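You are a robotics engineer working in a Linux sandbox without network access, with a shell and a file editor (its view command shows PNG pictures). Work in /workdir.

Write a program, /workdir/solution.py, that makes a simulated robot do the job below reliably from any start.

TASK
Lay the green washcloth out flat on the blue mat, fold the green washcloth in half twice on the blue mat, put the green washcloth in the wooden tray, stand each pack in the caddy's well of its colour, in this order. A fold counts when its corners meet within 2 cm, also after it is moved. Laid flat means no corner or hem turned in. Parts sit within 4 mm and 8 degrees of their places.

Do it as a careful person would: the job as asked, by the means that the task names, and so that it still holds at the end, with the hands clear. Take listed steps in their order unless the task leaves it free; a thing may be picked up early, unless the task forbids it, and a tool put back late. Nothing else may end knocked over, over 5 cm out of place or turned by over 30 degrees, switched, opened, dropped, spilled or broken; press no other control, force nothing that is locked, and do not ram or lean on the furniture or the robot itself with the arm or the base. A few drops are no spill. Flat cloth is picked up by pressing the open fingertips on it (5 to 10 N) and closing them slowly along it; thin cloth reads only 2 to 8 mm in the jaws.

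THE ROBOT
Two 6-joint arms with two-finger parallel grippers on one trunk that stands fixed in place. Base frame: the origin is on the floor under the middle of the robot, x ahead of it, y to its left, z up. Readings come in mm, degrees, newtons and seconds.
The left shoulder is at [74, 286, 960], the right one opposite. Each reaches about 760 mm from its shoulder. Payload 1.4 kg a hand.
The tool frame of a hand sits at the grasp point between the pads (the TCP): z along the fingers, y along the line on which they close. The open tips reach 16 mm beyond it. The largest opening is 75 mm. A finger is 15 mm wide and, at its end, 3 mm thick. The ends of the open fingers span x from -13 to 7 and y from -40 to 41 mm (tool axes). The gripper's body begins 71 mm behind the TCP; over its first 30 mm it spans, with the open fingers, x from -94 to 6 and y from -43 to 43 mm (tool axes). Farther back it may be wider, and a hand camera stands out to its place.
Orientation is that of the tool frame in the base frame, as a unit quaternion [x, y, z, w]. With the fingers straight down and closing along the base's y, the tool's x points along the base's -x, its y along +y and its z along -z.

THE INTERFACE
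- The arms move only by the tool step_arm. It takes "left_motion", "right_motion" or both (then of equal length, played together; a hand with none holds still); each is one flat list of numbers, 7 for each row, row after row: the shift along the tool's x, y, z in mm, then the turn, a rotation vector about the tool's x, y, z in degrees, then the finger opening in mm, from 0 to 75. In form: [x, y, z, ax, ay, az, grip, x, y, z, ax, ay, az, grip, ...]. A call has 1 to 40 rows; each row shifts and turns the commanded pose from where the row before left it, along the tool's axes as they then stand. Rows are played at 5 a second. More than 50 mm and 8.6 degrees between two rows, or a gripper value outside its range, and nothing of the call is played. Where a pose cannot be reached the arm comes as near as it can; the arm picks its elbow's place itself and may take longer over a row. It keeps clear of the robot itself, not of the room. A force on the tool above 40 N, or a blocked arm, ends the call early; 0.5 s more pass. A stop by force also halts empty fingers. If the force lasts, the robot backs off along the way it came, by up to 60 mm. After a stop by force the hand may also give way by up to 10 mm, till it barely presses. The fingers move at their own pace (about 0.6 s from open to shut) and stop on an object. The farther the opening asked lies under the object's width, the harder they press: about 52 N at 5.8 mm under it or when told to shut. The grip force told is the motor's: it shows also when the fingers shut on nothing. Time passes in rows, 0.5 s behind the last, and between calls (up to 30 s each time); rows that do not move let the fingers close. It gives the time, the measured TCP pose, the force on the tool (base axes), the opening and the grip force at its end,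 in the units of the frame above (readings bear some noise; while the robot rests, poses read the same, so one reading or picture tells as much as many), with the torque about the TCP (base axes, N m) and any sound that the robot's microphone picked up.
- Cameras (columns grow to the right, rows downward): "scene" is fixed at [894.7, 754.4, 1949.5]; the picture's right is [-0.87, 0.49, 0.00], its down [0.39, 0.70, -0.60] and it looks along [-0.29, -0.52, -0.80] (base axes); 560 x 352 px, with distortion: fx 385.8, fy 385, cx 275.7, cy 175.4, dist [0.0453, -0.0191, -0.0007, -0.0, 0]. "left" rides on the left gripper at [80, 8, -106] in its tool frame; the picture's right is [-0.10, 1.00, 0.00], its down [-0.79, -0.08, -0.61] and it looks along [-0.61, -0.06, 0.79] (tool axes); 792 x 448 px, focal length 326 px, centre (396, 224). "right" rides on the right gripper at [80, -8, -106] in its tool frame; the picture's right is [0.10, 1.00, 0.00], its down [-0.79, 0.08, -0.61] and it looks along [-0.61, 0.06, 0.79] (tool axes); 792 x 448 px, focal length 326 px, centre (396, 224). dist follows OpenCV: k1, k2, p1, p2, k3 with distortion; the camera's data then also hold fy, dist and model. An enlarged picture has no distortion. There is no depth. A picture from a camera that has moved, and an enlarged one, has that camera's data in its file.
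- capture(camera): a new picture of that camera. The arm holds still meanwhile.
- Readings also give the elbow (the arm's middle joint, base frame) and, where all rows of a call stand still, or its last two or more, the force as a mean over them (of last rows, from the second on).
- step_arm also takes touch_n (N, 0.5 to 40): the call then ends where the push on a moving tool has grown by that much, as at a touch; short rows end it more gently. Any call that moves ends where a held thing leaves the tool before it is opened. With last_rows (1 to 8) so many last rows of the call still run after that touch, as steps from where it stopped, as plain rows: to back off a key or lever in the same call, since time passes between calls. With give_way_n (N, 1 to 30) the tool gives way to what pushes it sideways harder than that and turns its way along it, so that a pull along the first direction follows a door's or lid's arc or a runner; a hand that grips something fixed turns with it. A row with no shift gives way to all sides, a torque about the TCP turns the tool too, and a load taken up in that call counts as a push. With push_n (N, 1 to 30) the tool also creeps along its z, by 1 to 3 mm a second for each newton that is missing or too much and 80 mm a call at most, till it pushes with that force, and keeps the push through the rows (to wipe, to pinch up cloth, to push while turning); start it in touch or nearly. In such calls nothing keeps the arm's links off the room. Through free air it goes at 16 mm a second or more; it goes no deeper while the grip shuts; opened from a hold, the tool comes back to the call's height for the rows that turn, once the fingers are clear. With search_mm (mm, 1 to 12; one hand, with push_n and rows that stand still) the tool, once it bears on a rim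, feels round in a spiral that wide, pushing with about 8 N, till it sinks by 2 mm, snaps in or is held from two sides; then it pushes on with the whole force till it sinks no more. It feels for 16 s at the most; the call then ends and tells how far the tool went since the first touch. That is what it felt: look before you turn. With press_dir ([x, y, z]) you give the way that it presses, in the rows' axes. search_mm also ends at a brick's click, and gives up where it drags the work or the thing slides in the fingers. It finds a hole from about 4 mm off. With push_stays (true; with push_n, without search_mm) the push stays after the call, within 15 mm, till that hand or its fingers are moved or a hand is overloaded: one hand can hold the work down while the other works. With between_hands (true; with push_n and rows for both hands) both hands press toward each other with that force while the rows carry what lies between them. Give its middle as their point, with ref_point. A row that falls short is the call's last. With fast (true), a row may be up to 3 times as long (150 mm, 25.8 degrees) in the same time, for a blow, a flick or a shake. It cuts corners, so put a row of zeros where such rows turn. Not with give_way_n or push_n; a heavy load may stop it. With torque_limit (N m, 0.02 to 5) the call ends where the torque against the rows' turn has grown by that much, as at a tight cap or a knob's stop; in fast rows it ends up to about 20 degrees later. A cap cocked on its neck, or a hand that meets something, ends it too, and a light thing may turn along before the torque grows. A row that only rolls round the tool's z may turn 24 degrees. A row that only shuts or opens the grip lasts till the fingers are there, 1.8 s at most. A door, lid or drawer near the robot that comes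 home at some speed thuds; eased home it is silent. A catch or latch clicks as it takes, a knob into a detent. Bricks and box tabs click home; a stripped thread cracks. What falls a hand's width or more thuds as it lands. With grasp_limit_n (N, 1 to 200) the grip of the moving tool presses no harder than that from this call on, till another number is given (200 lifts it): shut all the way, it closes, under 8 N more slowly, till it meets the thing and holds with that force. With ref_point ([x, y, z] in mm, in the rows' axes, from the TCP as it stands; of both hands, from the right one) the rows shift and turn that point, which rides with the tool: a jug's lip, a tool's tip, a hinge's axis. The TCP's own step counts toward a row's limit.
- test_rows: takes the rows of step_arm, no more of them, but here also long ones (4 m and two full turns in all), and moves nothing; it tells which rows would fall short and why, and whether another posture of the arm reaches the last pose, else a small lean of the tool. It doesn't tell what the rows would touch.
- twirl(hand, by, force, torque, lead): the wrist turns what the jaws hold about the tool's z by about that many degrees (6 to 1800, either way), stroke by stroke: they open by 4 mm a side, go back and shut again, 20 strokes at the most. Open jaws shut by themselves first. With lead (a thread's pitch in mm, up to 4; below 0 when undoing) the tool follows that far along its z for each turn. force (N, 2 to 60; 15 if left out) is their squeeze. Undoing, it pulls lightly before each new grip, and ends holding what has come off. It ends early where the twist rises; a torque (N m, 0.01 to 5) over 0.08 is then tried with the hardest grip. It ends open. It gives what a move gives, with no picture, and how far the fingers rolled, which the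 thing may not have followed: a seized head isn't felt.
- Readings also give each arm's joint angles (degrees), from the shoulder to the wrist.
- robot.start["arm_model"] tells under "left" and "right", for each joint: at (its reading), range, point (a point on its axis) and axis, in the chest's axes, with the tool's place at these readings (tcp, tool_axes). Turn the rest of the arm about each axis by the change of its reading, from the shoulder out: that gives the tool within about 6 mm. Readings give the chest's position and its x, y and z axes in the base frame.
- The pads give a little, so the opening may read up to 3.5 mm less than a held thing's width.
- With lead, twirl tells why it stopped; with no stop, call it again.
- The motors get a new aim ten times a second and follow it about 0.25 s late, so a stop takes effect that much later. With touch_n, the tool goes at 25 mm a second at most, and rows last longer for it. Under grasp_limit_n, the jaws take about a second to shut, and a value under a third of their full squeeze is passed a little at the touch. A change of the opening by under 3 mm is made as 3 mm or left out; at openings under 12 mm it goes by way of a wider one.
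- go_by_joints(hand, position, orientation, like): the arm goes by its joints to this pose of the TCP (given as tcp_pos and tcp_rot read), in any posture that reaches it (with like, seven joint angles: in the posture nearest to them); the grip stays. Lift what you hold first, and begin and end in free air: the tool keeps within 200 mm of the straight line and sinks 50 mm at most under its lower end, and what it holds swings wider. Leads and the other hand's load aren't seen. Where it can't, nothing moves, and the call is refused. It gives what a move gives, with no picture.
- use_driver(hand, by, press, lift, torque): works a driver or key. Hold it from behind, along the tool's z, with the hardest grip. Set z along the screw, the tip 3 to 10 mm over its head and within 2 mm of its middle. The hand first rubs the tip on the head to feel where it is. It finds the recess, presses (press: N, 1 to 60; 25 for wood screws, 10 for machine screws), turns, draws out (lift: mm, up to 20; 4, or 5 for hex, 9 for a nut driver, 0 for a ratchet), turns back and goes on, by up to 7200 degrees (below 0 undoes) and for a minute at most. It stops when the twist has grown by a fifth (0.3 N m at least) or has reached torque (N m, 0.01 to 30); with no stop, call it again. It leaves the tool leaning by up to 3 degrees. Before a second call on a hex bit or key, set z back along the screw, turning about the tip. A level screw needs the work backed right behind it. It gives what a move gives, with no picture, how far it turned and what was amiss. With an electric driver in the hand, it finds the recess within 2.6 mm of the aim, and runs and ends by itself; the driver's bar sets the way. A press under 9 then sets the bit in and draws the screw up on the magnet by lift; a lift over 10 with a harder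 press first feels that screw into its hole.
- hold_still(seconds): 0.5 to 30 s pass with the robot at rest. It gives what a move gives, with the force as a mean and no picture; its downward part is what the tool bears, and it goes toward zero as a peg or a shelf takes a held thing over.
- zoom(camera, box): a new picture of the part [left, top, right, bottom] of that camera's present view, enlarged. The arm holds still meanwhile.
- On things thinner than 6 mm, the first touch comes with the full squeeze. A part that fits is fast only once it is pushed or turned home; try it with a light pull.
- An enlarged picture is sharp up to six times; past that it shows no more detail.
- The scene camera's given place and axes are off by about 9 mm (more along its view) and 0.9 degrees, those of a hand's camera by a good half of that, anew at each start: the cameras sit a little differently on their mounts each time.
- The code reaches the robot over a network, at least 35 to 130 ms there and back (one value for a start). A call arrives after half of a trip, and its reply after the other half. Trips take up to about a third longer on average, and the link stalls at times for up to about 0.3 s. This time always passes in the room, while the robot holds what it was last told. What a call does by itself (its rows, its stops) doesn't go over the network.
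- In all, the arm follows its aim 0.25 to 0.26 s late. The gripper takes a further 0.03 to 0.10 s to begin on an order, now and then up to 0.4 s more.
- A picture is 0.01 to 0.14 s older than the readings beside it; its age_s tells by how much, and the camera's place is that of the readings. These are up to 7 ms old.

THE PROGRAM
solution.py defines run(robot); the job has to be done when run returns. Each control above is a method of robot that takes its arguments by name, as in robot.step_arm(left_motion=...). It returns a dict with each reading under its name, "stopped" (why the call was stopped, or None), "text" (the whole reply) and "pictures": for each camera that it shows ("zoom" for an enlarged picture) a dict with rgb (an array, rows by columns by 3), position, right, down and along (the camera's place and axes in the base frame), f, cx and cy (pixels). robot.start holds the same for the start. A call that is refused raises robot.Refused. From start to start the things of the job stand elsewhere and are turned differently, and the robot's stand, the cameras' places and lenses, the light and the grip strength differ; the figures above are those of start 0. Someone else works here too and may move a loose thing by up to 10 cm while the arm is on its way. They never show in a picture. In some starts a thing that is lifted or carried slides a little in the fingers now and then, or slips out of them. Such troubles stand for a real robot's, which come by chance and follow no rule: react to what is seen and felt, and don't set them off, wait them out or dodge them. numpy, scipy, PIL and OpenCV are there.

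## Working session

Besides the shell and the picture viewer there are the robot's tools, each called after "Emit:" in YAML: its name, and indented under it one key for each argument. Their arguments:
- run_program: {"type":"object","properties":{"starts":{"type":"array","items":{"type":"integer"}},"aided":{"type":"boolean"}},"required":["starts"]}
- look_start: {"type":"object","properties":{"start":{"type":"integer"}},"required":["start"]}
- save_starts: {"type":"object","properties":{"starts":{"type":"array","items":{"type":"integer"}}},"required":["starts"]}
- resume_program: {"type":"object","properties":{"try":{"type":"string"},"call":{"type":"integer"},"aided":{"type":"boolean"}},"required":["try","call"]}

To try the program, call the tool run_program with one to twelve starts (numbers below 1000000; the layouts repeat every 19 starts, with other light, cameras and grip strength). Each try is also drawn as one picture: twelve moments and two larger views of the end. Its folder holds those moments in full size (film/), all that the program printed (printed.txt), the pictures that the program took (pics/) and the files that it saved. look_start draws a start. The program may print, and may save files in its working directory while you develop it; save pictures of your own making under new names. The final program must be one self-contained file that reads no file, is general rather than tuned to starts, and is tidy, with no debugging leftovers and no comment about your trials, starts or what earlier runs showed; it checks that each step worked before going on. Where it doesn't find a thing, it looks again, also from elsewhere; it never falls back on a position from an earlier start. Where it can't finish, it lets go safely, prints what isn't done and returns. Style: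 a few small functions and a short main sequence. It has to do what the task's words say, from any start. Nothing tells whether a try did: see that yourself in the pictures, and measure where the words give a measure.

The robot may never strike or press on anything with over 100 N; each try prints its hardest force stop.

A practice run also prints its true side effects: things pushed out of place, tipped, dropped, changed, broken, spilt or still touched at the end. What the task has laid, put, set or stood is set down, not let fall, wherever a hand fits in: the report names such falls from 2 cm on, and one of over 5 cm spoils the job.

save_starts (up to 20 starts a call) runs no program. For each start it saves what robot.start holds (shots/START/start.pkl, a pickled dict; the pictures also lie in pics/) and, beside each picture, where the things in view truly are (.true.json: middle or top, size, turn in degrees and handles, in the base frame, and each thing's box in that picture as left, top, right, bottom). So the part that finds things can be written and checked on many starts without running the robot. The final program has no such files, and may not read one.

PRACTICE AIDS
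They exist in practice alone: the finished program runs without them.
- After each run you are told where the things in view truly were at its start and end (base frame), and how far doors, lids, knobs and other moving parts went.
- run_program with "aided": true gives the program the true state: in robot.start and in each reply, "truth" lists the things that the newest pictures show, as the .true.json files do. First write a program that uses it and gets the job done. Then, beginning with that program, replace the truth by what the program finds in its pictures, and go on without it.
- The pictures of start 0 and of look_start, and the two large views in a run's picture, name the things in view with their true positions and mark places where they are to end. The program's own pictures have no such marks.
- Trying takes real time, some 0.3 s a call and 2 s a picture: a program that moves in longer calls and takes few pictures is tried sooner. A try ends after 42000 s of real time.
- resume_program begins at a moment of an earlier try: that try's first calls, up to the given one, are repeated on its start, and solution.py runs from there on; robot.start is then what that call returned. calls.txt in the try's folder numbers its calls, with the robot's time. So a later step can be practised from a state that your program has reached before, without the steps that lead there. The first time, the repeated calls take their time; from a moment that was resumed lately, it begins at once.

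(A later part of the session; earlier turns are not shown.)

```bash
cd /workdir && ls && ls src dev && wc -l src/*.py dev/*.py
```

```text
__pycache__
dev
pics
runs
shots
solution.py
src
start0
dev:
base0.py
build.sh
calfit.pkl
calfit.py
calmod.py
cloth_exp.py
colstat.py
e1.py
e10.py
e11.py
e12.py
e13.py
e14.py
e15.py
e2.py
e3.py
e4.py
e5.py
e6.py
e7.py
e8.py
e9.py
exp_common.py
fric.py
harness.py
kin.py
kin0.py
lib.py
m1.png
m2.png
model1.py
model2.py
model_obs.pkl
mont.py
tipstat.py

src:
a_core.py
b_calib.py
c_room.py
c_sight.py
d_pinch.py
g_packsight.py
h_packs.py
   404 src/a_core.py
   181 src/b_calib.py
    91 src/c_room.py
    84 src/c_sight.py
    50 src/d_pinch.py
   189 src/g_packsight.py
   249 src/h_packs.py
    62 dev/base0.py
    60 dev/calfit.py
    47 dev/calmod.py
    18 dev/cloth_exp.py
    15 dev/colstat.py
    32 dev/e1.py
    23 dev/e10.py
    43 dev/e11.py
    33 dev/e12.py
    16 dev/e13.py
    39 dev/e14.py
    27 dev/e15.py
    18 dev/e2.py
    19 dev/e3.py
    16 dev/e4.py
    20 dev/e5.py
    17 dev/e6.py
    36 dev/e7.py
    25 dev/e8.py
    18 dev/e9.py
     8 dev/exp_common.py
    27 dev/fric.py
    71 dev/harness.py
    53 dev/kin.py
    23 dev/kin0.py
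    10 dev/lib.py
    28 dev/model1.py
    42 dev/model2.py
    14 dev/mont.py
    25 dev/tipstat.py
  2133 total
```

```bash
cd /workdir && cat src/a_core.py
```

```text
"""Flatten, fold and put away a washcloth, then stand six packs in the wells of their colour.

Lengths are in mm and angles in degrees. A pose is a pair (position, rotation matrix) in the base frame.
"""
import itertools

import cv2
import numpy as np
from scipy.ndimage import map_coordinates
from scipy.optimize import least_squares
from scipy.spatial.transform import Rotation

# ---------------------------------------------------------------- the robot and the things

JOINT_RANGE = np.array([[-148, 173], [-88, 118], [28, 175], [-88, 88], [2, 178], [-118, 118]], float)
UPPER_ARM, FOREARM, WRIST, HAND = 264.0, np.array([-60.0, 0, 245]), 74.0, np.array([44.0, 0, 166.3])
JOINT_LAG = np.array([0.26, 0.8, 0.7, 0.5, 0.4, 0.43])    # how far friction keeps a joint behind its aim
JOINT_PLAY = np.array([0.07, 0.0, 0.04, 0.0, 0.05, 0.0])
# An arm's errors: joint zeros (6), base shift (3), camera shift (3), camera turn (3), base lean (2).
USUAL_ERRORS = np.array([0, 0.9, -0.3] + [0] * 13 + [-0.8])
ERROR_SPREAD = np.array([0.4, 0.6, 0.6, 3, 3, 3, 10, 7, 8, 4, 4, 5, 0.5, 0.5, 0.5, 0.3, 0.3])
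TIP = np.array([0.0, 0, 16])                              # the fingers' end, in the tool frame
TABLE = 740.0
MAT_TOP, MAT_SIZE = TABLE + 1, np.array([416.0, 376.0])
UP = np.array([0, 0, 1.0])
PICTURE = np.array([792, 448])


class GiveUp(Exception):
    """A step could not be done."""


# ---------------------------------------------------------------- geometry

def turn(axis, degrees):
    c, s = np.cos(np.radians(degrees)), np.sin(np.radians(degrees))
    return np.array({'x': [[1, 0, 0], [0, c, -s], [0, s, c]],
                     'y': [[c, 0, s], [0, 1, 0], [-s, 0, c]],
                     'z': [[c, -s, 0], [s, c, 0], [0, 0, 1]]}[axis])


def facing(yaw, tilt=0.0):
    """The hand with level jaws, its fingers leaning by tilt from straight down toward the heading yaw."""
    return turn('z', yaw) @ turn('y', 180 - tilt)


def rotvec(matrix):
    return Rotation.from_matrix(matrix).as_rotvec(degrees=True)


def rotmat(vector):
    return Rotation.from_rotvec(vector, degrees=True).as_matrix()


def norm(v):
    return np.linalg.norm(v, axis=-1)


def unit(v):
    return v / (np.linalg.norm(v, axis=-1, keepdims=True) + 1e-12)


def heading(v):
    return np.degrees(np.arctan2(v[1], v[0]))


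def toward(degrees):
    return np.array([np.cos(np.radians(degrees)), np.sin(np.radians(degrees))])


def wrap(degrees, period=360):
    return (degrees + period / 2) % period - period / 2


def at(xy, z):
    return np.array([xy[0], xy[1], z], float)


def shifted(pose, shift):
    return pose[0] + shift, pose[1]


def between(a, b, part):
    return a[0] + (b[0] - a[0]) * part, a[1] @ rotmat(rotvec(a[1].T @ b[1]) * part)


def rows_between(a, b, shift, angle):
    return int(np.ceil(max(norm(b[0] - a[0]) / shift, norm(rotvec(a[1].T @ b[1])) / angle, 1) - 1e-6))


def within_range(q):
    return np.clip(q, JOINT_RANGE[:, 0] + 0.5, JOINT_RANGE[:, 1] - 0.5)


def rectangle(centre, size, yaw):
    corners = np.array([[-1, -1], [1, -1], [1, 1], [-1, 1]]) * np.asarray(size) / 2
    return np.asarray(centre)[:2] + corners @ turn('z', yaw)[:2, :2].T


# ---------------------------------------------------------------- one arm

class Arm:
    """An arm's kinematics, with the errors that lie between its readings and where it truly is."""

    def __init__(self, name):
        self.name, self.side = name, 1 if name == 'left' else -1
        self.base = np.array([60.0, 300.0 * self.side, 960.0])
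        self.errors = USUAL_ERRORS
        self.way = np.zeros(6)          # the way that each joint last turned
        along, right = unit(np.array([-0.6095, -0.0605 * self.side, 0.7905])), [-0.0975 * self.side, 0.9952, 0]
        down = unit(np.cross(along, right))
        self.mount = np.array([80.0, 8 * self.side, -106]), np.array([np.cross(down, along), down, along]).T
        self.sightings, self.fingers = [], []
        self.stopped = False
        self.joints = self.sent = self.aim = self.grip = self.width = self.force = self.lens = None

    def links(self, q):
        """Shoulder, elbow and the two wrist points, then the tool's pose."""
        R = turn('z', -self.side * q[0])
        points = [self.base + R[:, 0] * 20]
        for angle, link in zip(q[1:4], (UP * UPPER_ARM, FOREARM, UP * WRIST)):
            R = R @ turn('y', angle)
            points.append(points[-1] + R @ link)
        R = R @ turn('x', -self.side * (q[4] - 90)) @ turn('z', -self.side * q[5])
        return points, (points[-1] + R @ HAND, R)

    def forward(self, q):
        return self.links(q)[1]

    def inverse(self, pose):
        wrist = pose[0] - pose[1] @ HAND - self.base
        azimuth = heading(wrist)
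        R = turn('z', -azimuth) @ pose[1]
        pitch = heading([R[2, 2], R[0, 2]]) % 360
        R = turn('y', -pitch) @ R
        swing = heading([R[2, 2], -R[1, 2]])
        roll = heading((turn('x', -swing) @ R)[:, 0])
        span = np.array([wrist[2], norm(wrist[:2]) - 20]) - WRIST * toward(pitch)
        fore = norm(FOREARM)
        cosine = (span @ span - UPPER_ARM ** 2 - fore ** 2) / (2 * UPPER_ARM * fore)
        bend = np.degrees(np.arccos(np.clip(cosine, -1, 1)))
        shoulder = heading(span) - heading([UPPER_ARM, 0] + fore * toward(bend))
        elbow = bend + heading([FOREARM[2], -FOREARM[0]])
        return np.array([-self.side * azimuth, shoulder, elbow, pitch - shoulder - elbow,
                         90 - self.side * swing, -self.side * roll])

    def sag(self, q):
        """How far the weight of the hand bends the elbow and the wrist."""
        points, (p, R) = self.links(q)
        out = toward(-self.side * q[0])
        hand = (p + R @ [-35, 0, -90])[:2] @ out
        elbow, wrist = points[1][:2] @ out, points[2][:2] @ out
        return np.array([0, 0, 0.002 * (hand - elbow) + 0.0025 * (wrist - elbow), 0.003 * (hand - wrist), 0, 0])

    def true_pose(self, q, way, errors):
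        p, R = self.forward(q + errors[:6] + self.sag(q) - JOINT_PLAY * way)
        lean = turn('x', errors[15]) @ turn('y', errors[16])
        return self.base + errors[6:9] + lean @ (p - self.base), lean @ R

    def camera_mount(self, errors):
        return self.mount[0] + errors[9:12], rotmat(errors[12:15]) @ self.mount[1]

    def camera_pose(self, pose, errors=None):
        place, axes = self.camera_mount(self.errors if errors is None else errors)
        return pose[0] + pose[1] @ place, pose[1] @ axes

    def readings_for(self, pose):
        lean = turn('x', self.errors[15]) @ turn('y', self.errors[16])
        q = self.inverse((self.base + (pose[0] - self.base - self.errors[6:9]) @ lean, lean.T @ pose[1]))
        return q - self.errors[:6] - self.sag(q)

    def reaches(self, pose, margin=3.0):
        q = self.readings_for(pose)
        return bool(np.all((q > JOINT_RANGE[:, 0] + margin) & (q < JOINT_RANGE[:, 1] - margin)))

    def leaned(self, pose):
        """The pose, leaned outward about the fingertips by as little as brings it within reach."""
        tip = pose[0] + pose[1] @ TIP
        axis = at(toward(self.bearing(tip) - 90), 0)
        for angle in np.arange(0, 70, 0.5):
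            R = rotmat(axis * angle) @ pose[1]
            if self.reaches((tip - R @ TIP, R), 2):
                return tip - R @ TIP, R
        raise GiveUp(f'a place is out of the {self.name} hand\'s reach')

    def bearing(self, point):
        return heading(np.asarray(point)[:2] - self.base[:2])

    @property
    def pose(self):
        return self.true_pose(self.joints, self.way, self.errors)

    @property
    def tip(self):
        p, R = self.pose
        return p + R @ TIP

    def read(self, reply):
        read = np.array(reply[self.name + '_tcp_pos']), Rotation.from_quat(reply[self.name + '_tcp_rot']).as_matrix()
        told = np.delete(np.array(reply[self.name + '_joint angles'], float), 2)
        self.joints = least_squares(lambda q: np.r_[self.forward(q)[0] - read[0], (q - told) * 2], told).x
        self.width, self.force = reply[self.name + '_gripper_width'], np.array(reply[self.name + '_force'])

    def forget_command(self):
        self.sent, self.aim = self.joints.copy(), self.pose

    def row_to(self, q):
        (p0, R0), (p1, R1) = self.forward(self.sent), self.forward(q)
        self.sent = q
        return [*(R0.T @ (p1 - p0)), *rotvec(R0.T @ R1), self.grip]


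# ---------------------------------------------------------------- pictures

class View:
    """A picture together with the pose of its camera."""

    def __init__(self, picture, pose=None):
        self.rgb = np.ascontiguousarray(picture['rgb'])
        self.hsv = cv2.cvtColor(cv2.GaussianBlur(self.rgb, (0, 0), 0.8), cv2.COLOR_RGB2HSV)
        self.focal = np.array([picture['f'], picture.get('fy', picture['f'])])
        self.centre = np.array([picture['cx'], picture['cy']]) - 0.5
        self.place, self.axes = pose or (np.array(picture['position']),
                                         np.array([picture['right'], picture['down'], picture['along']]).T)

    def rays(self, pixels):
        """Directions in the camera's own axes."""
        flat = (np.asarray(pixels, float) - self.centre) / self.focal
        return np.concatenate([flat, np.ones(flat.shape[:-1] + (1,))], -1)

    def on_level(self, pixels, z):
        rays = self.rays(pixels) @ self.axes.T
        return self.place + rays * ((z - self.place[2]) / np.minimum(rays[..., 2:], -1e-3))

    def pixels(self, points):
        local = (np.asarray(points, float) - self.place) @ self.axes
        return local[..., :2] / np.maximum(local[..., 2:], 1e-3) * self.focal + self.centre

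    def inside(self, pixels, margin=0):
        return np.all((pixels >= margin) & (pixels <= np.array(self.rgb.shape[1::-1]) - 1 - margin), -1)

    def coloured(self, hue, spread, saturation, value=35):
        off = np.abs(wrap(self.hsv[..., 0].astype(float) - hue, 180))
        return (off <= spread) & (self.hsv[..., 1] >= saturation) & (self.hsv[..., 2] >= value)


def sample(image, pixels):
    return map_coordinates(image.astype(np.float32), [pixels[..., 1], pixels[..., 0]], order=1, mode='nearest')


def morph(mask, operation, size):
    disc = cv2.getStructuringElement(cv2.MORPH_ELLIPSE, (size, size))
    return cv2.morphologyEx(mask.astype(np.uint8), operation, disc) > 0


def outlines(mask, least_area):
    """The outer contours of a mask's blobs, the largest first."""
    found, _ = cv2.findContours(mask.astype(np.uint8), cv2.RETR_EXTERNAL, cv2.CHAIN_APPROX_NONE)
    return [c[:, 0].astype(float) for c in sorted(found, key=cv2.contourArea, reverse=True)
            if cv2.contourArea(c) >= least_area]


def sharpen_outline(outline, image, reach=4.0):
    """Move each point of an outline to where the image falls most steeply outward; also gives the normals."""
    along = unit(np.roll(outline, -4, 0) - np.roll(outline, 4, 0))
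    normals = np.c_[-along[:, 1], along[:, 0]]
    steps = np.arange(-reach, reach + 0.1, 0.25)
    fall = -np.gradient(sample(image, outline[:, None] + normals[:, None] * steps[:, None]), axis=1)
    weight = np.clip(fall - 0.5 * fall.max(1, keepdims=True), 0, None) + 1e-9
    return outline + normals * ((weight @ steps) / weight.sum(1))[:, None], normals


# ---------------------------------------------------------------- moving

class Rig:
    """Both arms, moved in true poses."""

    def __init__(self, robot):
        self.robot = robot
        self.left, self.right = self.arms = Arm('left'), Arm('right')
        for arm in self.arms:
            arm.read(robot.start)
            arm.forget_command()
            arm.grip = min(75.0, arm.width)
            arm.lens = {key: robot.start['pictures'][arm.name][key] for key in ('f', 'cx', 'cy')}
        self.mat = None     # x, y and yaw
        self.wall = None

    def other(self, arm):
        return self.right if arm is self.left else self.left

    def play(self, rows, **options):
        """Play rows; tells whether all of them ran as given."""
        for first in range(0, len(next(iter(rows.values()))), 40):
            motions = {arm.name + '_motion': [float(x) for row in part[first:first + 40] for x in row]
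                       for arm, part in rows.items()}
            self.reply = self.robot.step_arm(**motions, **options)
            for arm in self.arms:
                arm.read(self.reply)
            astray = [arm for arm in rows if first + 40 >= len(rows[arm])
                      and np.abs(arm.sent - arm.joints).max() > 6 and not options]
            if self.reply['stopped'] or 'short' in self.reply['text'] or astray:
                for arm in rows:
                    arm.forget_command()
                    arm.stopped = True
                return False
        return True

    def follow(self, paths, rest=0, **options):
        """Play one row for each set of joint readings, aiming ahead of each joint by its friction."""
        goals = {}
        for arm, path in paths.items():
            goals[arm], last = [], arm.readings_for(arm.aim)
            for q in map(within_range, path):
                arm.way = np.clip(arm.way + (q - last) / 0.1, -1, 1)
                goals[arm].append(within_range(q + (JOINT_LAG + JOINT_PLAY) * arm.way))
                last = q
            goals[arm] += ([goals[arm][-1]] + [within_range(last + JOINT_PLAY * arm.way)] * rest)[:rest]
            arm.aim = arm.true_pose(last, 0, arm.errors)
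        rows = {arm: [] for arm in paths}
        for step in zip(*goals.values()):
            parts = max(rows_between(arm.forward(arm.sent), arm.forward(q), 46, 8) for arm, q in zip(goals, step))
            for arm, q in zip(goals, step):
                rows[arm] += [arm.row_to(q) for q in np.linspace(arm.sent, q, parts + (parts > 1) + 1)[1:]]
        return self.play(rows, **options)

    def move(self, routes, step=25.0, rest=0, **options):
        """Take hands along straight lines through their lists of poses, in step with each other."""
        paths = {arm: [] for arm in routes}
        last = {arm: arm.aim for arm in routes}
        for poses in zip(*routes.values()):
            goal = dict(zip(routes, poses))
            count = max(rows_between(last[arm], goal[arm], step, 5.5) for arm in routes)
            for arm in routes:
                paths[arm] += [arm.readings_for(arm.leaned(between(last[arm], goal[arm], (k + 1) / count)))
                               for k in range(count)]
            last = goal
        return self.follow(paths, rest, **options)

    def swing(self, goals, step=36.0, rest=2):
        """Take hands to poses by turning their joints evenly, without dipping on the way."""
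        for arm in goals:
            self.renew_command(arm)
        ends = {arm: (arm.readings_for(arm.aim), arm.readings_for(arm.leaned(pose))) for arm, pose in goals.items()}
        count = 1
        for arm, (a, b) in ends.items():
            poses = [arm.forward(q) for q in np.linspace(a, b, 11)]
            for (p0, R0), (p1, R1) in zip(poses, poses[1:]):
                count = max(count, 10 * norm(p1 - p0) / step, 10 * norm(rotvec(R0.T @ R1)) / 5.5)
        paths = {}
        for arm, (a, b) in ends.items():
            path = np.linspace(a, b, int(np.ceil(count)) + 1)
            poses = [arm.true_pose(q, 0, arm.errors) for q in path]
            floors = np.linspace(poses[0][0][2], poses[-1][0][2], len(poses))
            paths[arm] = [q if pose[0][2] > floor - 1 else arm.readings_for(arm.leaned((at(pose[0], floor), pose[1])))
                          for q, pose, floor in zip(path, poses, floors)][1:]
        return self.follow(paths, rest)

    def renew_command(self, arm):
        """After a stop the robot's own commanded pose is unknown: set it anew."""
        if arm.stopped:
            p, R = arm.forward(arm.sent)
            try:
                arm.read(self.robot.go_by_joints(hand=arm.name, position=p.tolist(),
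                                                 orientation=Rotation.from_matrix(R).as_quat().tolist()))
                arm.stopped = False
            except self.robot.Refused:
                pass

    def settle(self, arms, within=1.5, tries=4):
        """Nudge the joints until the fingertips are where they were aimed."""
        for _ in range(tries):
            off = [arm for arm in arms if norm(arm.tip - arm.aim[0] - arm.aim[1] @ TIP) > within]
            if not off:
                return True
            rows = {}
            for arm in off:
                miss = arm.readings_for(arm.aim) + JOINT_PLAY * arm.way - arm.joints
                push = np.clip(miss / 0.15, -1, 1) ** 3
                arm.way = np.where(np.abs(push) > 0.5, np.sign(miss), arm.way)
                goal = arm.readings_for(arm.aim) + JOINT_PLAY * arm.way
                rows[arm] = [arm.row_to(q) for q in [goal + 0.9 * JOINT_LAG * push] * 2 + [goal]]
            self.play(rows)
        return False

    def set_grip(self, arms, width, rows=1, **options):
        """Bring the jaws to an opening, evenly over so many rows."""
        steps = {arm: np.linspace(arm.grip, width, rows + 1)[1:] for arm in arms}
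        for arm in arms:
            arm.grip = width
        sway = 0.6 * (-1) ** np.arange(rows + rows % 2)     # rows that do not move would each wait for the fingers
        return self.play({arm: [[x, 0, 0, 0, 0, 0, w] for x, w in zip([*sway, 0], [*steps[arm], width, width])]
                          for arm in arms}, **options)

    def look(self, arm, box=None):
        if box is None:
            picture = self.robot.capture(camera=arm.name)['pictures'][arm.name]
        else:
            picture = self.robot.zoom(camera=arm.name, box=[int(x) for x in box])['pictures']['zoom']
        view = View(picture, arm.camera_pose(arm.pose))
        view.arm, view.joints, view.way, view.width = arm, arm.joints.copy(), arm.way.copy(), arm.width
        return view
```

```bash
cd /workdir && cat src/b_calib.py src/c_room.py src/c_sight.py src/d_pinch.py
```

```text
# ---------------------------------------------------------------- calibration on the mat

TIP_CORNER = np.array([6.5, 1.2, 14.0])     # the fingertip's corner that the camera sees; y is from the pad


def is_mat(view):
    return view.coloured(105, 8, 112, 45)


def is_wood(view):
    red, _, blue = cv2.split(cv2.GaussianBlur(view.rgb, (0, 0), 1.0).astype(float))
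    return (red > 0.86 * blue) & (red > 55) & (view.hsv[..., 1] < 80)


def level_grid(low, high, step, z):
    xs, ys = np.arange(low[0], high[0], step), np.arange(low[1], high[1], step)
    return np.stack([*np.meshgrid(xs, ys, indexing='ij'), np.full((len(xs), len(ys)), z)], -1)


def seen_on(view, mask, points):
    pixels = view.pixels(points)
    return (sample(mask, pixels) > 0.5) & view.inside(pixels)


def rough_mat(views):
    """Where a rectangle of the mat's size covers most blue and least wood; None if too little blue shows."""
    grid = level_grid((0, -700), (1100, 700), 8.0, MAT_TOP)
    blue = sum(seen_on(v, is_mat(v), grid).astype(np.float32) for v in views)
    wood = sum(seen_on(v, is_wood(v), grid).astype(np.float32) for v in views)
    score = cv2.blur(blue - wood, tuple(int(n) for n in MAT_SIZE[::-1] / 8), borderType=cv2.BORDER_CONSTANT)
    best = np.unravel_index(score.argmax(), score.shape)
    return np.array([*grid[best][:2], 0.0]) if score[best] > 0.3 else None


def mat_corners(mat):
    return np.c_[rectangle(mat, MAT_SIZE, mat[2]), np.full(4, MAT_TOP)]


def edge_gaps(rays, camera, corners):
    """The angle (as a tangent) by which each ray misses each side of a polygon."""
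    normals = np.cross(corners - camera[0], np.roll(corners, -1, 0) - camera[0]) @ camera[1]
    return rays @ (normals / norm(normals[:, :2])[:, None]).T


def mat_edges(view, mat):
    """The mat's sides in a picture, each as (side, the rays through its two visible ends)."""
    smooth = cv2.GaussianBlur(view.rgb.astype(np.float32), (0, 0), 0.8)
    wood, found = is_wood(view), [np.zeros((0, 2))]
    for outline in outlines(morph(morph(is_mat(view), cv2.MORPH_CLOSE, 9), cv2.MORPH_OPEN, 5), 1500):
        points, normals = sharpen_outline(outline, smooth[..., 2] - smooth[..., 0])
        found.append(points[view.inside(points, 5) & (sample(wood, points + 4 * normals) > 0.5)][::3])
    rays, corners = view.rays(np.concatenate(found)), mat_corners(mat)
    if len(rays) < 40:
        return []

    def gaps(x):
        return edge_gaps(rays, (view.place + x[:3], rotmat(x[3:]) @ view.axes), corners) * view.focal[0]

    x = np.zeros(6)
    for scale in (20, 5, 1.5, 0.5):
        x = least_squares(lambda x: np.r_[np.abs(gaps(x)).min(1), x / [30, 30, 30, 6, 6, 6] * scale], x,
                          loss='cauchy', f_scale=scale).x
    near = np.abs(gaps(x)) < 1.2
    if near.any(1).mean() < 0.7:
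        return []
    edges = []
    for side in np.nonzero(near.sum(0) >= 15)[0]:
        points = rays[near[:, side]]
        along = np.linalg.svd(points - points.mean(0), full_matrices=False)[2][0]
        ends = np.percentile((points - points.mean(0)) @ along, [8, 92])
        edges.append((side, points.mean(0) + np.outer(ends, along)))
    return edges


def finger_corners(view):
    """The rays to both open fingertips, seen against the mat; None where the mat is not behind them."""
    smooth = cv2.GaussianBlur(view.rgb.astype(np.float32), (0, 0), 1.5)
    blueness, tips = smooth[..., 2] - smooth[..., 0], []
    for part in np.array_split(np.arange(blueness.shape[1]), 2):
        dark = morph(blueness[:, part] < 0.55 * np.median(blueness[:len(smooth) // 2, part]), cv2.MORPH_OPEN, 3)
        fingers = [c for c in outlines(dark, 3000) if c[:, 1].max() >= len(dark) - 2]
        if not fingers or fingers[0][:, 1].min() < 10:
            return None
        top = fingers[0][fingers[0][:, 1] <= fingers[0][:, 1].min() + 3]
        tips.append([top[:, 0].mean() + part[0], top[:, 1].min() - 0.5])
    rays = view.rays(tips)
    return rays if 0.46 < rays[1, 0] - rays[0, 0] < 0.62 and abs(abs(rays[1, 1] - rays[0, 1]) - 0.04) < 0.02 else None


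def parked(arm):
    return np.array([300.0, 380.0 * arm.side, 1000.0]), facing(0, 15)


def pose_to_see(arm, point, yaw, height, tilt=0.0, ahead=30.0):
    """A pose at a height, near the asked tilt, whose camera sees the point so far ahead of the fingers' line."""
    for lean in np.arange(tilt, 46, 5.0):
        R = facing(yaw, lean)
        lens = R @ arm.mount[0]
        back = (height + lens[2] - point[2]) * np.tan(np.radians(min(lean + ahead, 55)))
        p = at(point[:2] - toward(yaw) * back - lens[:2], height)
        p[0] += max(0, 215 - p[0] - lens[0], 250 - p[0])
        if arm.reaches((p, R), 5):
            return p, R
    return None


def fit_errors(rig):
    """Fit the mat's place and both arms' errors to all the edges and fingertips that were seen."""
    def misses(x):
        corners, out = mat_corners(x[:3]), [((x[3:].reshape(2, -1) - USUAL_ERRORS) / ERROR_SPREAD).ravel()]
        errors = dict(zip((arm.name for arm in rig.arms), x[3:].reshape(2, -1)))
        for arm in rig.arms:
            e = errors[arm.name]
            for joints, way, edges in arm.sightings:
                camera = arm.camera_pose(arm.true_pose(joints, way, e), e)
                out += [edge_gaps(ends, camera, corners)[:, side] / 0.0018 for side, ends in edges]
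            place, axes = arm.camera_mount(e)
            for width, rays in arm.fingers:
                tips = (np.array([TIP_CORNER * [1, s, 1] + [0, s * width / 2, 0] for s in (-1, 1)]) - place) @ axes
                out.append((tips / tips[:, 2:] - rays)[:, :2].ravel() / 0.0015)
        return np.concatenate(out)

    fit = least_squares(misses, np.r_[rig.mat, rig.left.errors, rig.right.errors], loss='soft_l1')
    rig.mat, (rig.left.errors, rig.right.errors) = fit.x[:3], fit.x[3:].reshape(2, -1)
    for arm in rig.arms:
        arm.aim = arm.true_pose(arm.sent, arm.way, arm.errors)
    return np.sqrt(np.mean(fit.fun ** 2))


def sight_mat(rig, arm):
    view = rig.look(arm)
    edges = mat_edges(view, rig.mat)
    if len(edges) >= 2:
        arm.sightings.append((view.joints, view.way, edges))
    return view


def find_mat(rig):
    views = [View(picture) for picture in rig.robot.start['pictures'].values()]
    rig.swing({arm: parked(arm) for arm in rig.arms})
    for yaw in (45, 20, 70):
        rig.mat = rough_mat(views)
        if rig.mat is not None:
            return
        rig.swing({arm: (parked(arm)[0], facing(-yaw * arm.side, 15)) for arm in rig.arms})
        views += [rig.look(arm) for arm in rig.arms]
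    raise GiveUp('the blue mat was not found')


def calibrate(rig):
    """Show the mat to each hand's camera from several postures, and learn where the hands truly are."""
    find_mat(rig)
    views = []
    for arm in rig.arms:
        middle = at(rig.mat, MAT_TOP)
        rig.set_grip([arm], 0)
        for swing, height, tilt in ((-50, 960, 5), (-25, 900, -15), (0, 1000, 20), (30, 900, 15), (70, 950, 0), (20, 890, -10)):
            pose = pose_to_see(arm, middle, arm.bearing(middle) + swing * arm.side, height, tilt)
            if pose and rig.swing({arm: pose}):
                views.append(sight_mat(rig, arm))
        arm.grip = 75.0
        for height, yaw in ((830, -20), (800, 0), (800, -40)):
            poses = [pose_to_see(arm, middle + [-x, y * arm.side, 0], yaw * arm.side, height, -10, 33)
                     for x, y in ((40, 0), (60, 50), (80, 90))]
            if not any(poses) or not rig.swing({arm: next(filter(None, poses))}):
                continue
            sight_mat(rig, arm)
            rays = finger_corners(rig.look(arm, (270, 140, 530, 287)))
            if rays is not None:
                arm.fingers.append((arm.width, rays))
                break
        rig.move({arm: [shifted(arm.aim, UP * max(0, 920 - arm.aim[0][2]))]}, 36)
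        rig.swing({arm: parked(arm)})
        if len(arm.sightings) < 3:
            raise GiveUp('the mat\'s edges were not seen')
        fit_errors(rig)
    for view in views:
        view.place, view.axes = view.arm.camera_pose(view.arm.true_pose(view.joints, view.way, view.arm.errors))
    return views


# ---------------------------------------------------------------- keeping clear

class Block:
    """An upright box with rounded edges that stands on the table; a cylinder has no size, only a radius."""

    def __init__(self, centre, top, size=(0, 0), yaw=0.0, radius=0.0):
        self.centre, self.top, self.radius = np.array(centre[:2], float), top, radius
        self.size, self.yaw = np.array(size, float), yaw

    def distance(self, points):
        out = np.abs((points[..., :2] - self.centre) @ turn('z', self.yaw)[:2, :2]) - self.size / 2
        side = norm(np.maximum(out, 0)) + np.minimum(out.max(-1), 0) - self.radius
        above = points[..., 2] - self.top
        return np.where((side > 0) & (above > 0), np.hypot(side, above), np.maximum(side, above))


TRUNK = [Block((-338, 0), 855, (1000, 1200)), Block((60, 300), 1010, radius=48), Block((60, -300), 1010, radius=48)]


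def box_points(xs, ys, zs, step=14):
    axes = [np.linspace(a, b, int(np.ceil(abs(b - a) / step)) + 1) for a, b in (xs, ys, zs)]
    return np.array(list(itertools.product(*axes)))


def hand_shape(width, shapes={}):
    """Points of the fingers and of the rest of the hand, in the tool frame."""
    half = int(np.ceil(width / 2))
    if half not in shapes:
        finger = np.concatenate([box_points((back, 7), (half, half + thick), (z, z), 9) for z, back, thick in
                                 ((16, -7, 3), (5, -12, 4), (-8, -17, 7), (-22, -23, 11), (-36, -32, 15), (-50, -42, 19))])
        wide = max(45, half + 24)
        body = np.concatenate([box_points((-94, 7), (-wide, wide), (-62, -62)), box_points((-94, 7), (-wide, wide), (-90, -90), 25),
                               box_points((-78, -10), (-34, 34), (-200, -115), 34), box_points((-10, 76), (0, 0), (-122, -122)),
                               box_points((72, 102), (-22, 22), (-130, -98), 16)])
        shapes[half] = np.concatenate([finger, finger * [1, -1, 1]]), body
    return shapes[half]


def hand_points(pose, width):
    return [pose[0] + part @ pose[1].T for part in hand_shape(width)]


def clearance(pose, width, blocks):
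    """The least distance from a hand to the blocks, and from all but its fingers to the table; none near the trunk."""
    fingers, body = hand_points(pose, width)
    points = np.concatenate([fingers, body])
    needed = np.where((points - pose[0]) @ pose[1][:, 0] > 10, 6, 26)      # the camera may come closer
    if any((block.distance(points) < needed).any() for block in TRUNK):
        return -100.0
    return min([body[:, 2].min() - TABLE] + [block.distance(points).min() for block in blocks])


def hands_apart(a, b, width):
    first, second = (np.concatenate(hand_points(pose, width))[::2] for pose in (a, b))
    return np.sqrt(((first[:, None] - second) ** 2).sum(-1).min())


def tip_pose(point, z, R):
    """The pose that has the fingertips over a point, their lowest corner at the height z."""
    return at(point, z + 6.5 * abs(R[2, 0])) - R @ TIP, R


def leaning(arm, point, heights, yaw, least=0, most=80):
    """The most upright hand of this heading that reaches the point at all the heights; None if none does."""
    away = 1 if abs(wrap(yaw - arm.bearing(point))) <= 90 else -1
    for tilt in range(least, most + 1, 3):
        R = facing(yaw, away * tilt)
        if all(arm.reaches(tip_pose(point, z, R)) for z in heights):
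            return R
    return None


def tilt_of(R):
    return np.degrees(np.arccos(np.clip(-R[2, 2], -1, 1)))


def yaw_of(R):
    return heading(R[:, 1]) - 90


def hand_poses(arm, point, heights, yaw, blocks, width, slack=60, period=360):
    """Hand orientations that work at a point, as (cost, R): the nearer the heading and the more upright, the cheaper."""
    found = []
    for flip, off in itertools.product(range(0, 360, period), range(-slack, slack + 1, 15)):
        R = leaning(arm, point, heights, yaw + flip + off)
        if R is not None and all(clearance(tip_pose(point, z, R), width, blocks) > 9 for z in heights):
            roll = abs(wrap(yaw_of(R) - arm.bearing(point)))
            found.append((abs(off) + 0.6 * tilt_of(R) + 0.3 * max(0, roll - 60), R))
    return sorted(found, key=lambda item: item[0])


# ---------------------------------------------------------------- looking at the table

def hidden_by_hand(view):
    """The pixels that the camera's own hand may cover."""
    mask = np.zeros(view.rgb.shape[:2], np.uint8)
    if hasattr(view, 'arm'):
        place, axes = view.arm.camera_mount(view.arm.errors)
        fingers, body = hand_shape(view.width)
        for part in (*np.split(fingers, 2), body[body[:, 2] > -95]):
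            local = (part - place) @ axes
            pixels = local[:, :2] / local[:, 2:] * view.focal + view.centre
            cv2.fillConvexPoly(mask, cv2.convexHull(pixels.astype(np.int32)), 1)
    return morph(mask, cv2.MORPH_DILATE, 13)


def votes(views, is_thing, grid):
    """For each point, how many pictures show the thing there and how many show the point at all."""
    shown = [seen_on(view, ~hidden_by_hand(view), grid) for view in views]
    return sum(s & seen_on(view, is_thing(view), grid) for s, view in zip(shown, views)) + 0, sum(shown) + 0


def find_wall(rig, views):
    """The pale blue wall on the robot's right stands where the table's warm colour ends."""
    grid = level_grid(rig.mat[:2] + [-120, -800], rig.mat[:2] + [300, -200], 4.0, TABLE)
    warmth = []
    for view in views:
        red, blue = (sample(view.rgb[..., k], view.pixels(grid)) + 1 for k in (0, 2))
        warmth.append(np.ma.array(np.log(red / blue), mask=~seen_on(view, ~hidden_by_hand(view), grid)))
    profile = np.ma.median(np.ma.concatenate(warmth), 0)
    cool, warm = np.percentile(profile.compressed(), [15, 85])
    gain = np.cumsum((profile - 0.65 * cool - 0.35 * warm).filled(0))
    rig.wall = Block([0, grid[0, gain.argmin(), 1] - 1000], 3000, (4000, 2000))


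def viewpoint(rig, arm, point, yaw, distance):
    """A steep view of a point from a heading, with the point clear of the fingers; None if out of reach."""
    for tilt, nearer in itertools.product((0, 5, -5, 10, -10, 15, -15, 20, -20, 25, 30, 35), (1, 0.88)):
        R = facing(yaw, tilt)
        pose = point - facing(yaw, tilt + 22)[:, 2] * distance * nearer - R @ arm.mount[0], R
        if (arm.reaches(pose, 5) and pose[0][0] > 190 and pose[0][2] > 900 and arm.side * pose[0][1] > -60
                and clearance(pose, 0, [rig.wall]) > 40):
            return pose
    return None


def viewpoints(rig, arm, point, count, distance):
    """Views of a point from headings that lie far apart, the nearest to the hand first."""
    found = [viewpoint(rig, arm, point, arm.bearing(point) + off, distance) for off in range(-75, 76, 15)]
    found = [pose for pose in found if pose]
    found = [pose for pose in found if tilt_of(pose[1]) < min(tilt_of(R) for _, R in found) + 16]
    picks = np.linspace(0, len(found) - 1, count) if count > 1 else [(len(found) - 1) / 2]
    found = [found[k] for k in np.unique(np.round(picks).astype(int))] if found else []
    turns = [norm(arm.readings_for(pose) - arm.joints) for pose in found]
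    return found[::-1] if turns and turns[-1] < turns[0] else found


def survey(rig, arm, point, count=2, distance=470.0):
    views, arm.grip = [], 0.0
    for pose in viewpoints(rig, arm, point, count, distance):
        rig.swing({arm: pose})
        views.append(rig.look(arm))
    return views


def close_look(rig, arm, points):
    """An enlarged picture that holds the points, or the plain one where they fill it."""
    view = View({'rgb': np.zeros((*PICTURE[::-1], 3), np.uint8), **arm.lens}, arm.camera_pose(arm.pose))
    pixels = view.pixels(points)
    low, high = pixels.min(0), pixels.max(0)
    size = PICTURE * np.clip(((high - low) / PICTURE).max(), 1 / 6, 1)
    corner = np.clip((low + high - size) / 2, 0, PICTURE - size)
    return rig.look(arm, None if size[0] > 0.7 * PICTURE[0] else [*corner, *(corner + size)])


def climb(score, start, steps, rounds=4):
    """The parameters near the start that score best, by ever finer grids; score takes rows of parameters."""
    pattern = np.array(list(itertools.product((0, -1, 1, -2, 2)[:5 if len(start) < 4 else 3], repeat=len(start))))
    best, steps = np.array(start, float), np.array(steps, float)
    for _ in range(rounds):
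        scores = score(best + pattern * steps)
        best, steps = best + pattern[scores.argmax()] * steps, steps * (0.5 if len(start) < 4 else 0.7)
    return best, scores.max()


# ---------------------------------------------------------------- handling the cloth

CLOTH = 250.0
PINCH_WIDTH = 50.0
HOVER = 815.0


def cloth_blocks(rig):
    """What the hands keep clear of while they work on the cloth: the packs' side of the table."""
    return [Block(rig.mat[:2] + turn('z', rig.mat[2])[:2, :2] @ [0, -485], 855, (1500, 600), rig.mat[2])]


def holds(arm):
    return arm.grip == 0 and arm.width > 0.9


def press_depth(arm, point):
    """How far below the table to aim for a press of about 7 N: the arm is softer the farther out it is."""
    return np.clip(7.0 * (norm(point[:2] - arm.base[:2]) / 330) ** 1.6 - 2, 2, 9)


def hover(rig, spots, width=PINCH_WIDTH, height=HOVER):
    for arm in spots:
        arm.grip = width
    return rig.swing({arm: tip_pose(p, height, R) for arm, (p, R) in spots.items()})


def pinch(rig, spots):
    """Press the open fingertips on the cloth, close them slowly and ease off; tells whether all hands hold."""
    rig.move({arm: [tip_pose(p, TABLE + 22, R)] for arm, (p, R) in spots.items()}, 20, rest=2)
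    rig.settle(spots, 2.5, 1)
    rig.move({arm: [tip_pose(p, MAT_TOP - press_depth(arm, p), R)] for arm, (p, R) in spots.items()}, 7)
    rig.set_grip(spots, 0, rows=12)
    rig.move({arm: [tip_pose(p, TABLE + 14, R)] for arm, (p, R) in spots.items()}, 8)
    return all(holds(arm) for arm in spots)


def let_go(rig, arms, width=30.0, height=HOVER):
    rig.set_grip(arms, width, rows=3)
    rig.move({arm: [shifted(arm.aim, UP * 25), shifted(arm.aim, UP * max(30, height - arm.tip[2]))] for arm in arms}, 15)


def carry_pose(rig, arm, point, z, yaw):
    """A pose that holds the fingertips at a point, with the heading as near as can be."""
    options = hand_poses(arm, point, [z], yaw, cloth_blocks(rig), 0, 120)
    if not options:
        raise GiveUp('a place on the mat is out of reach')
    return tip_pose(point, z, options[0][1])
```

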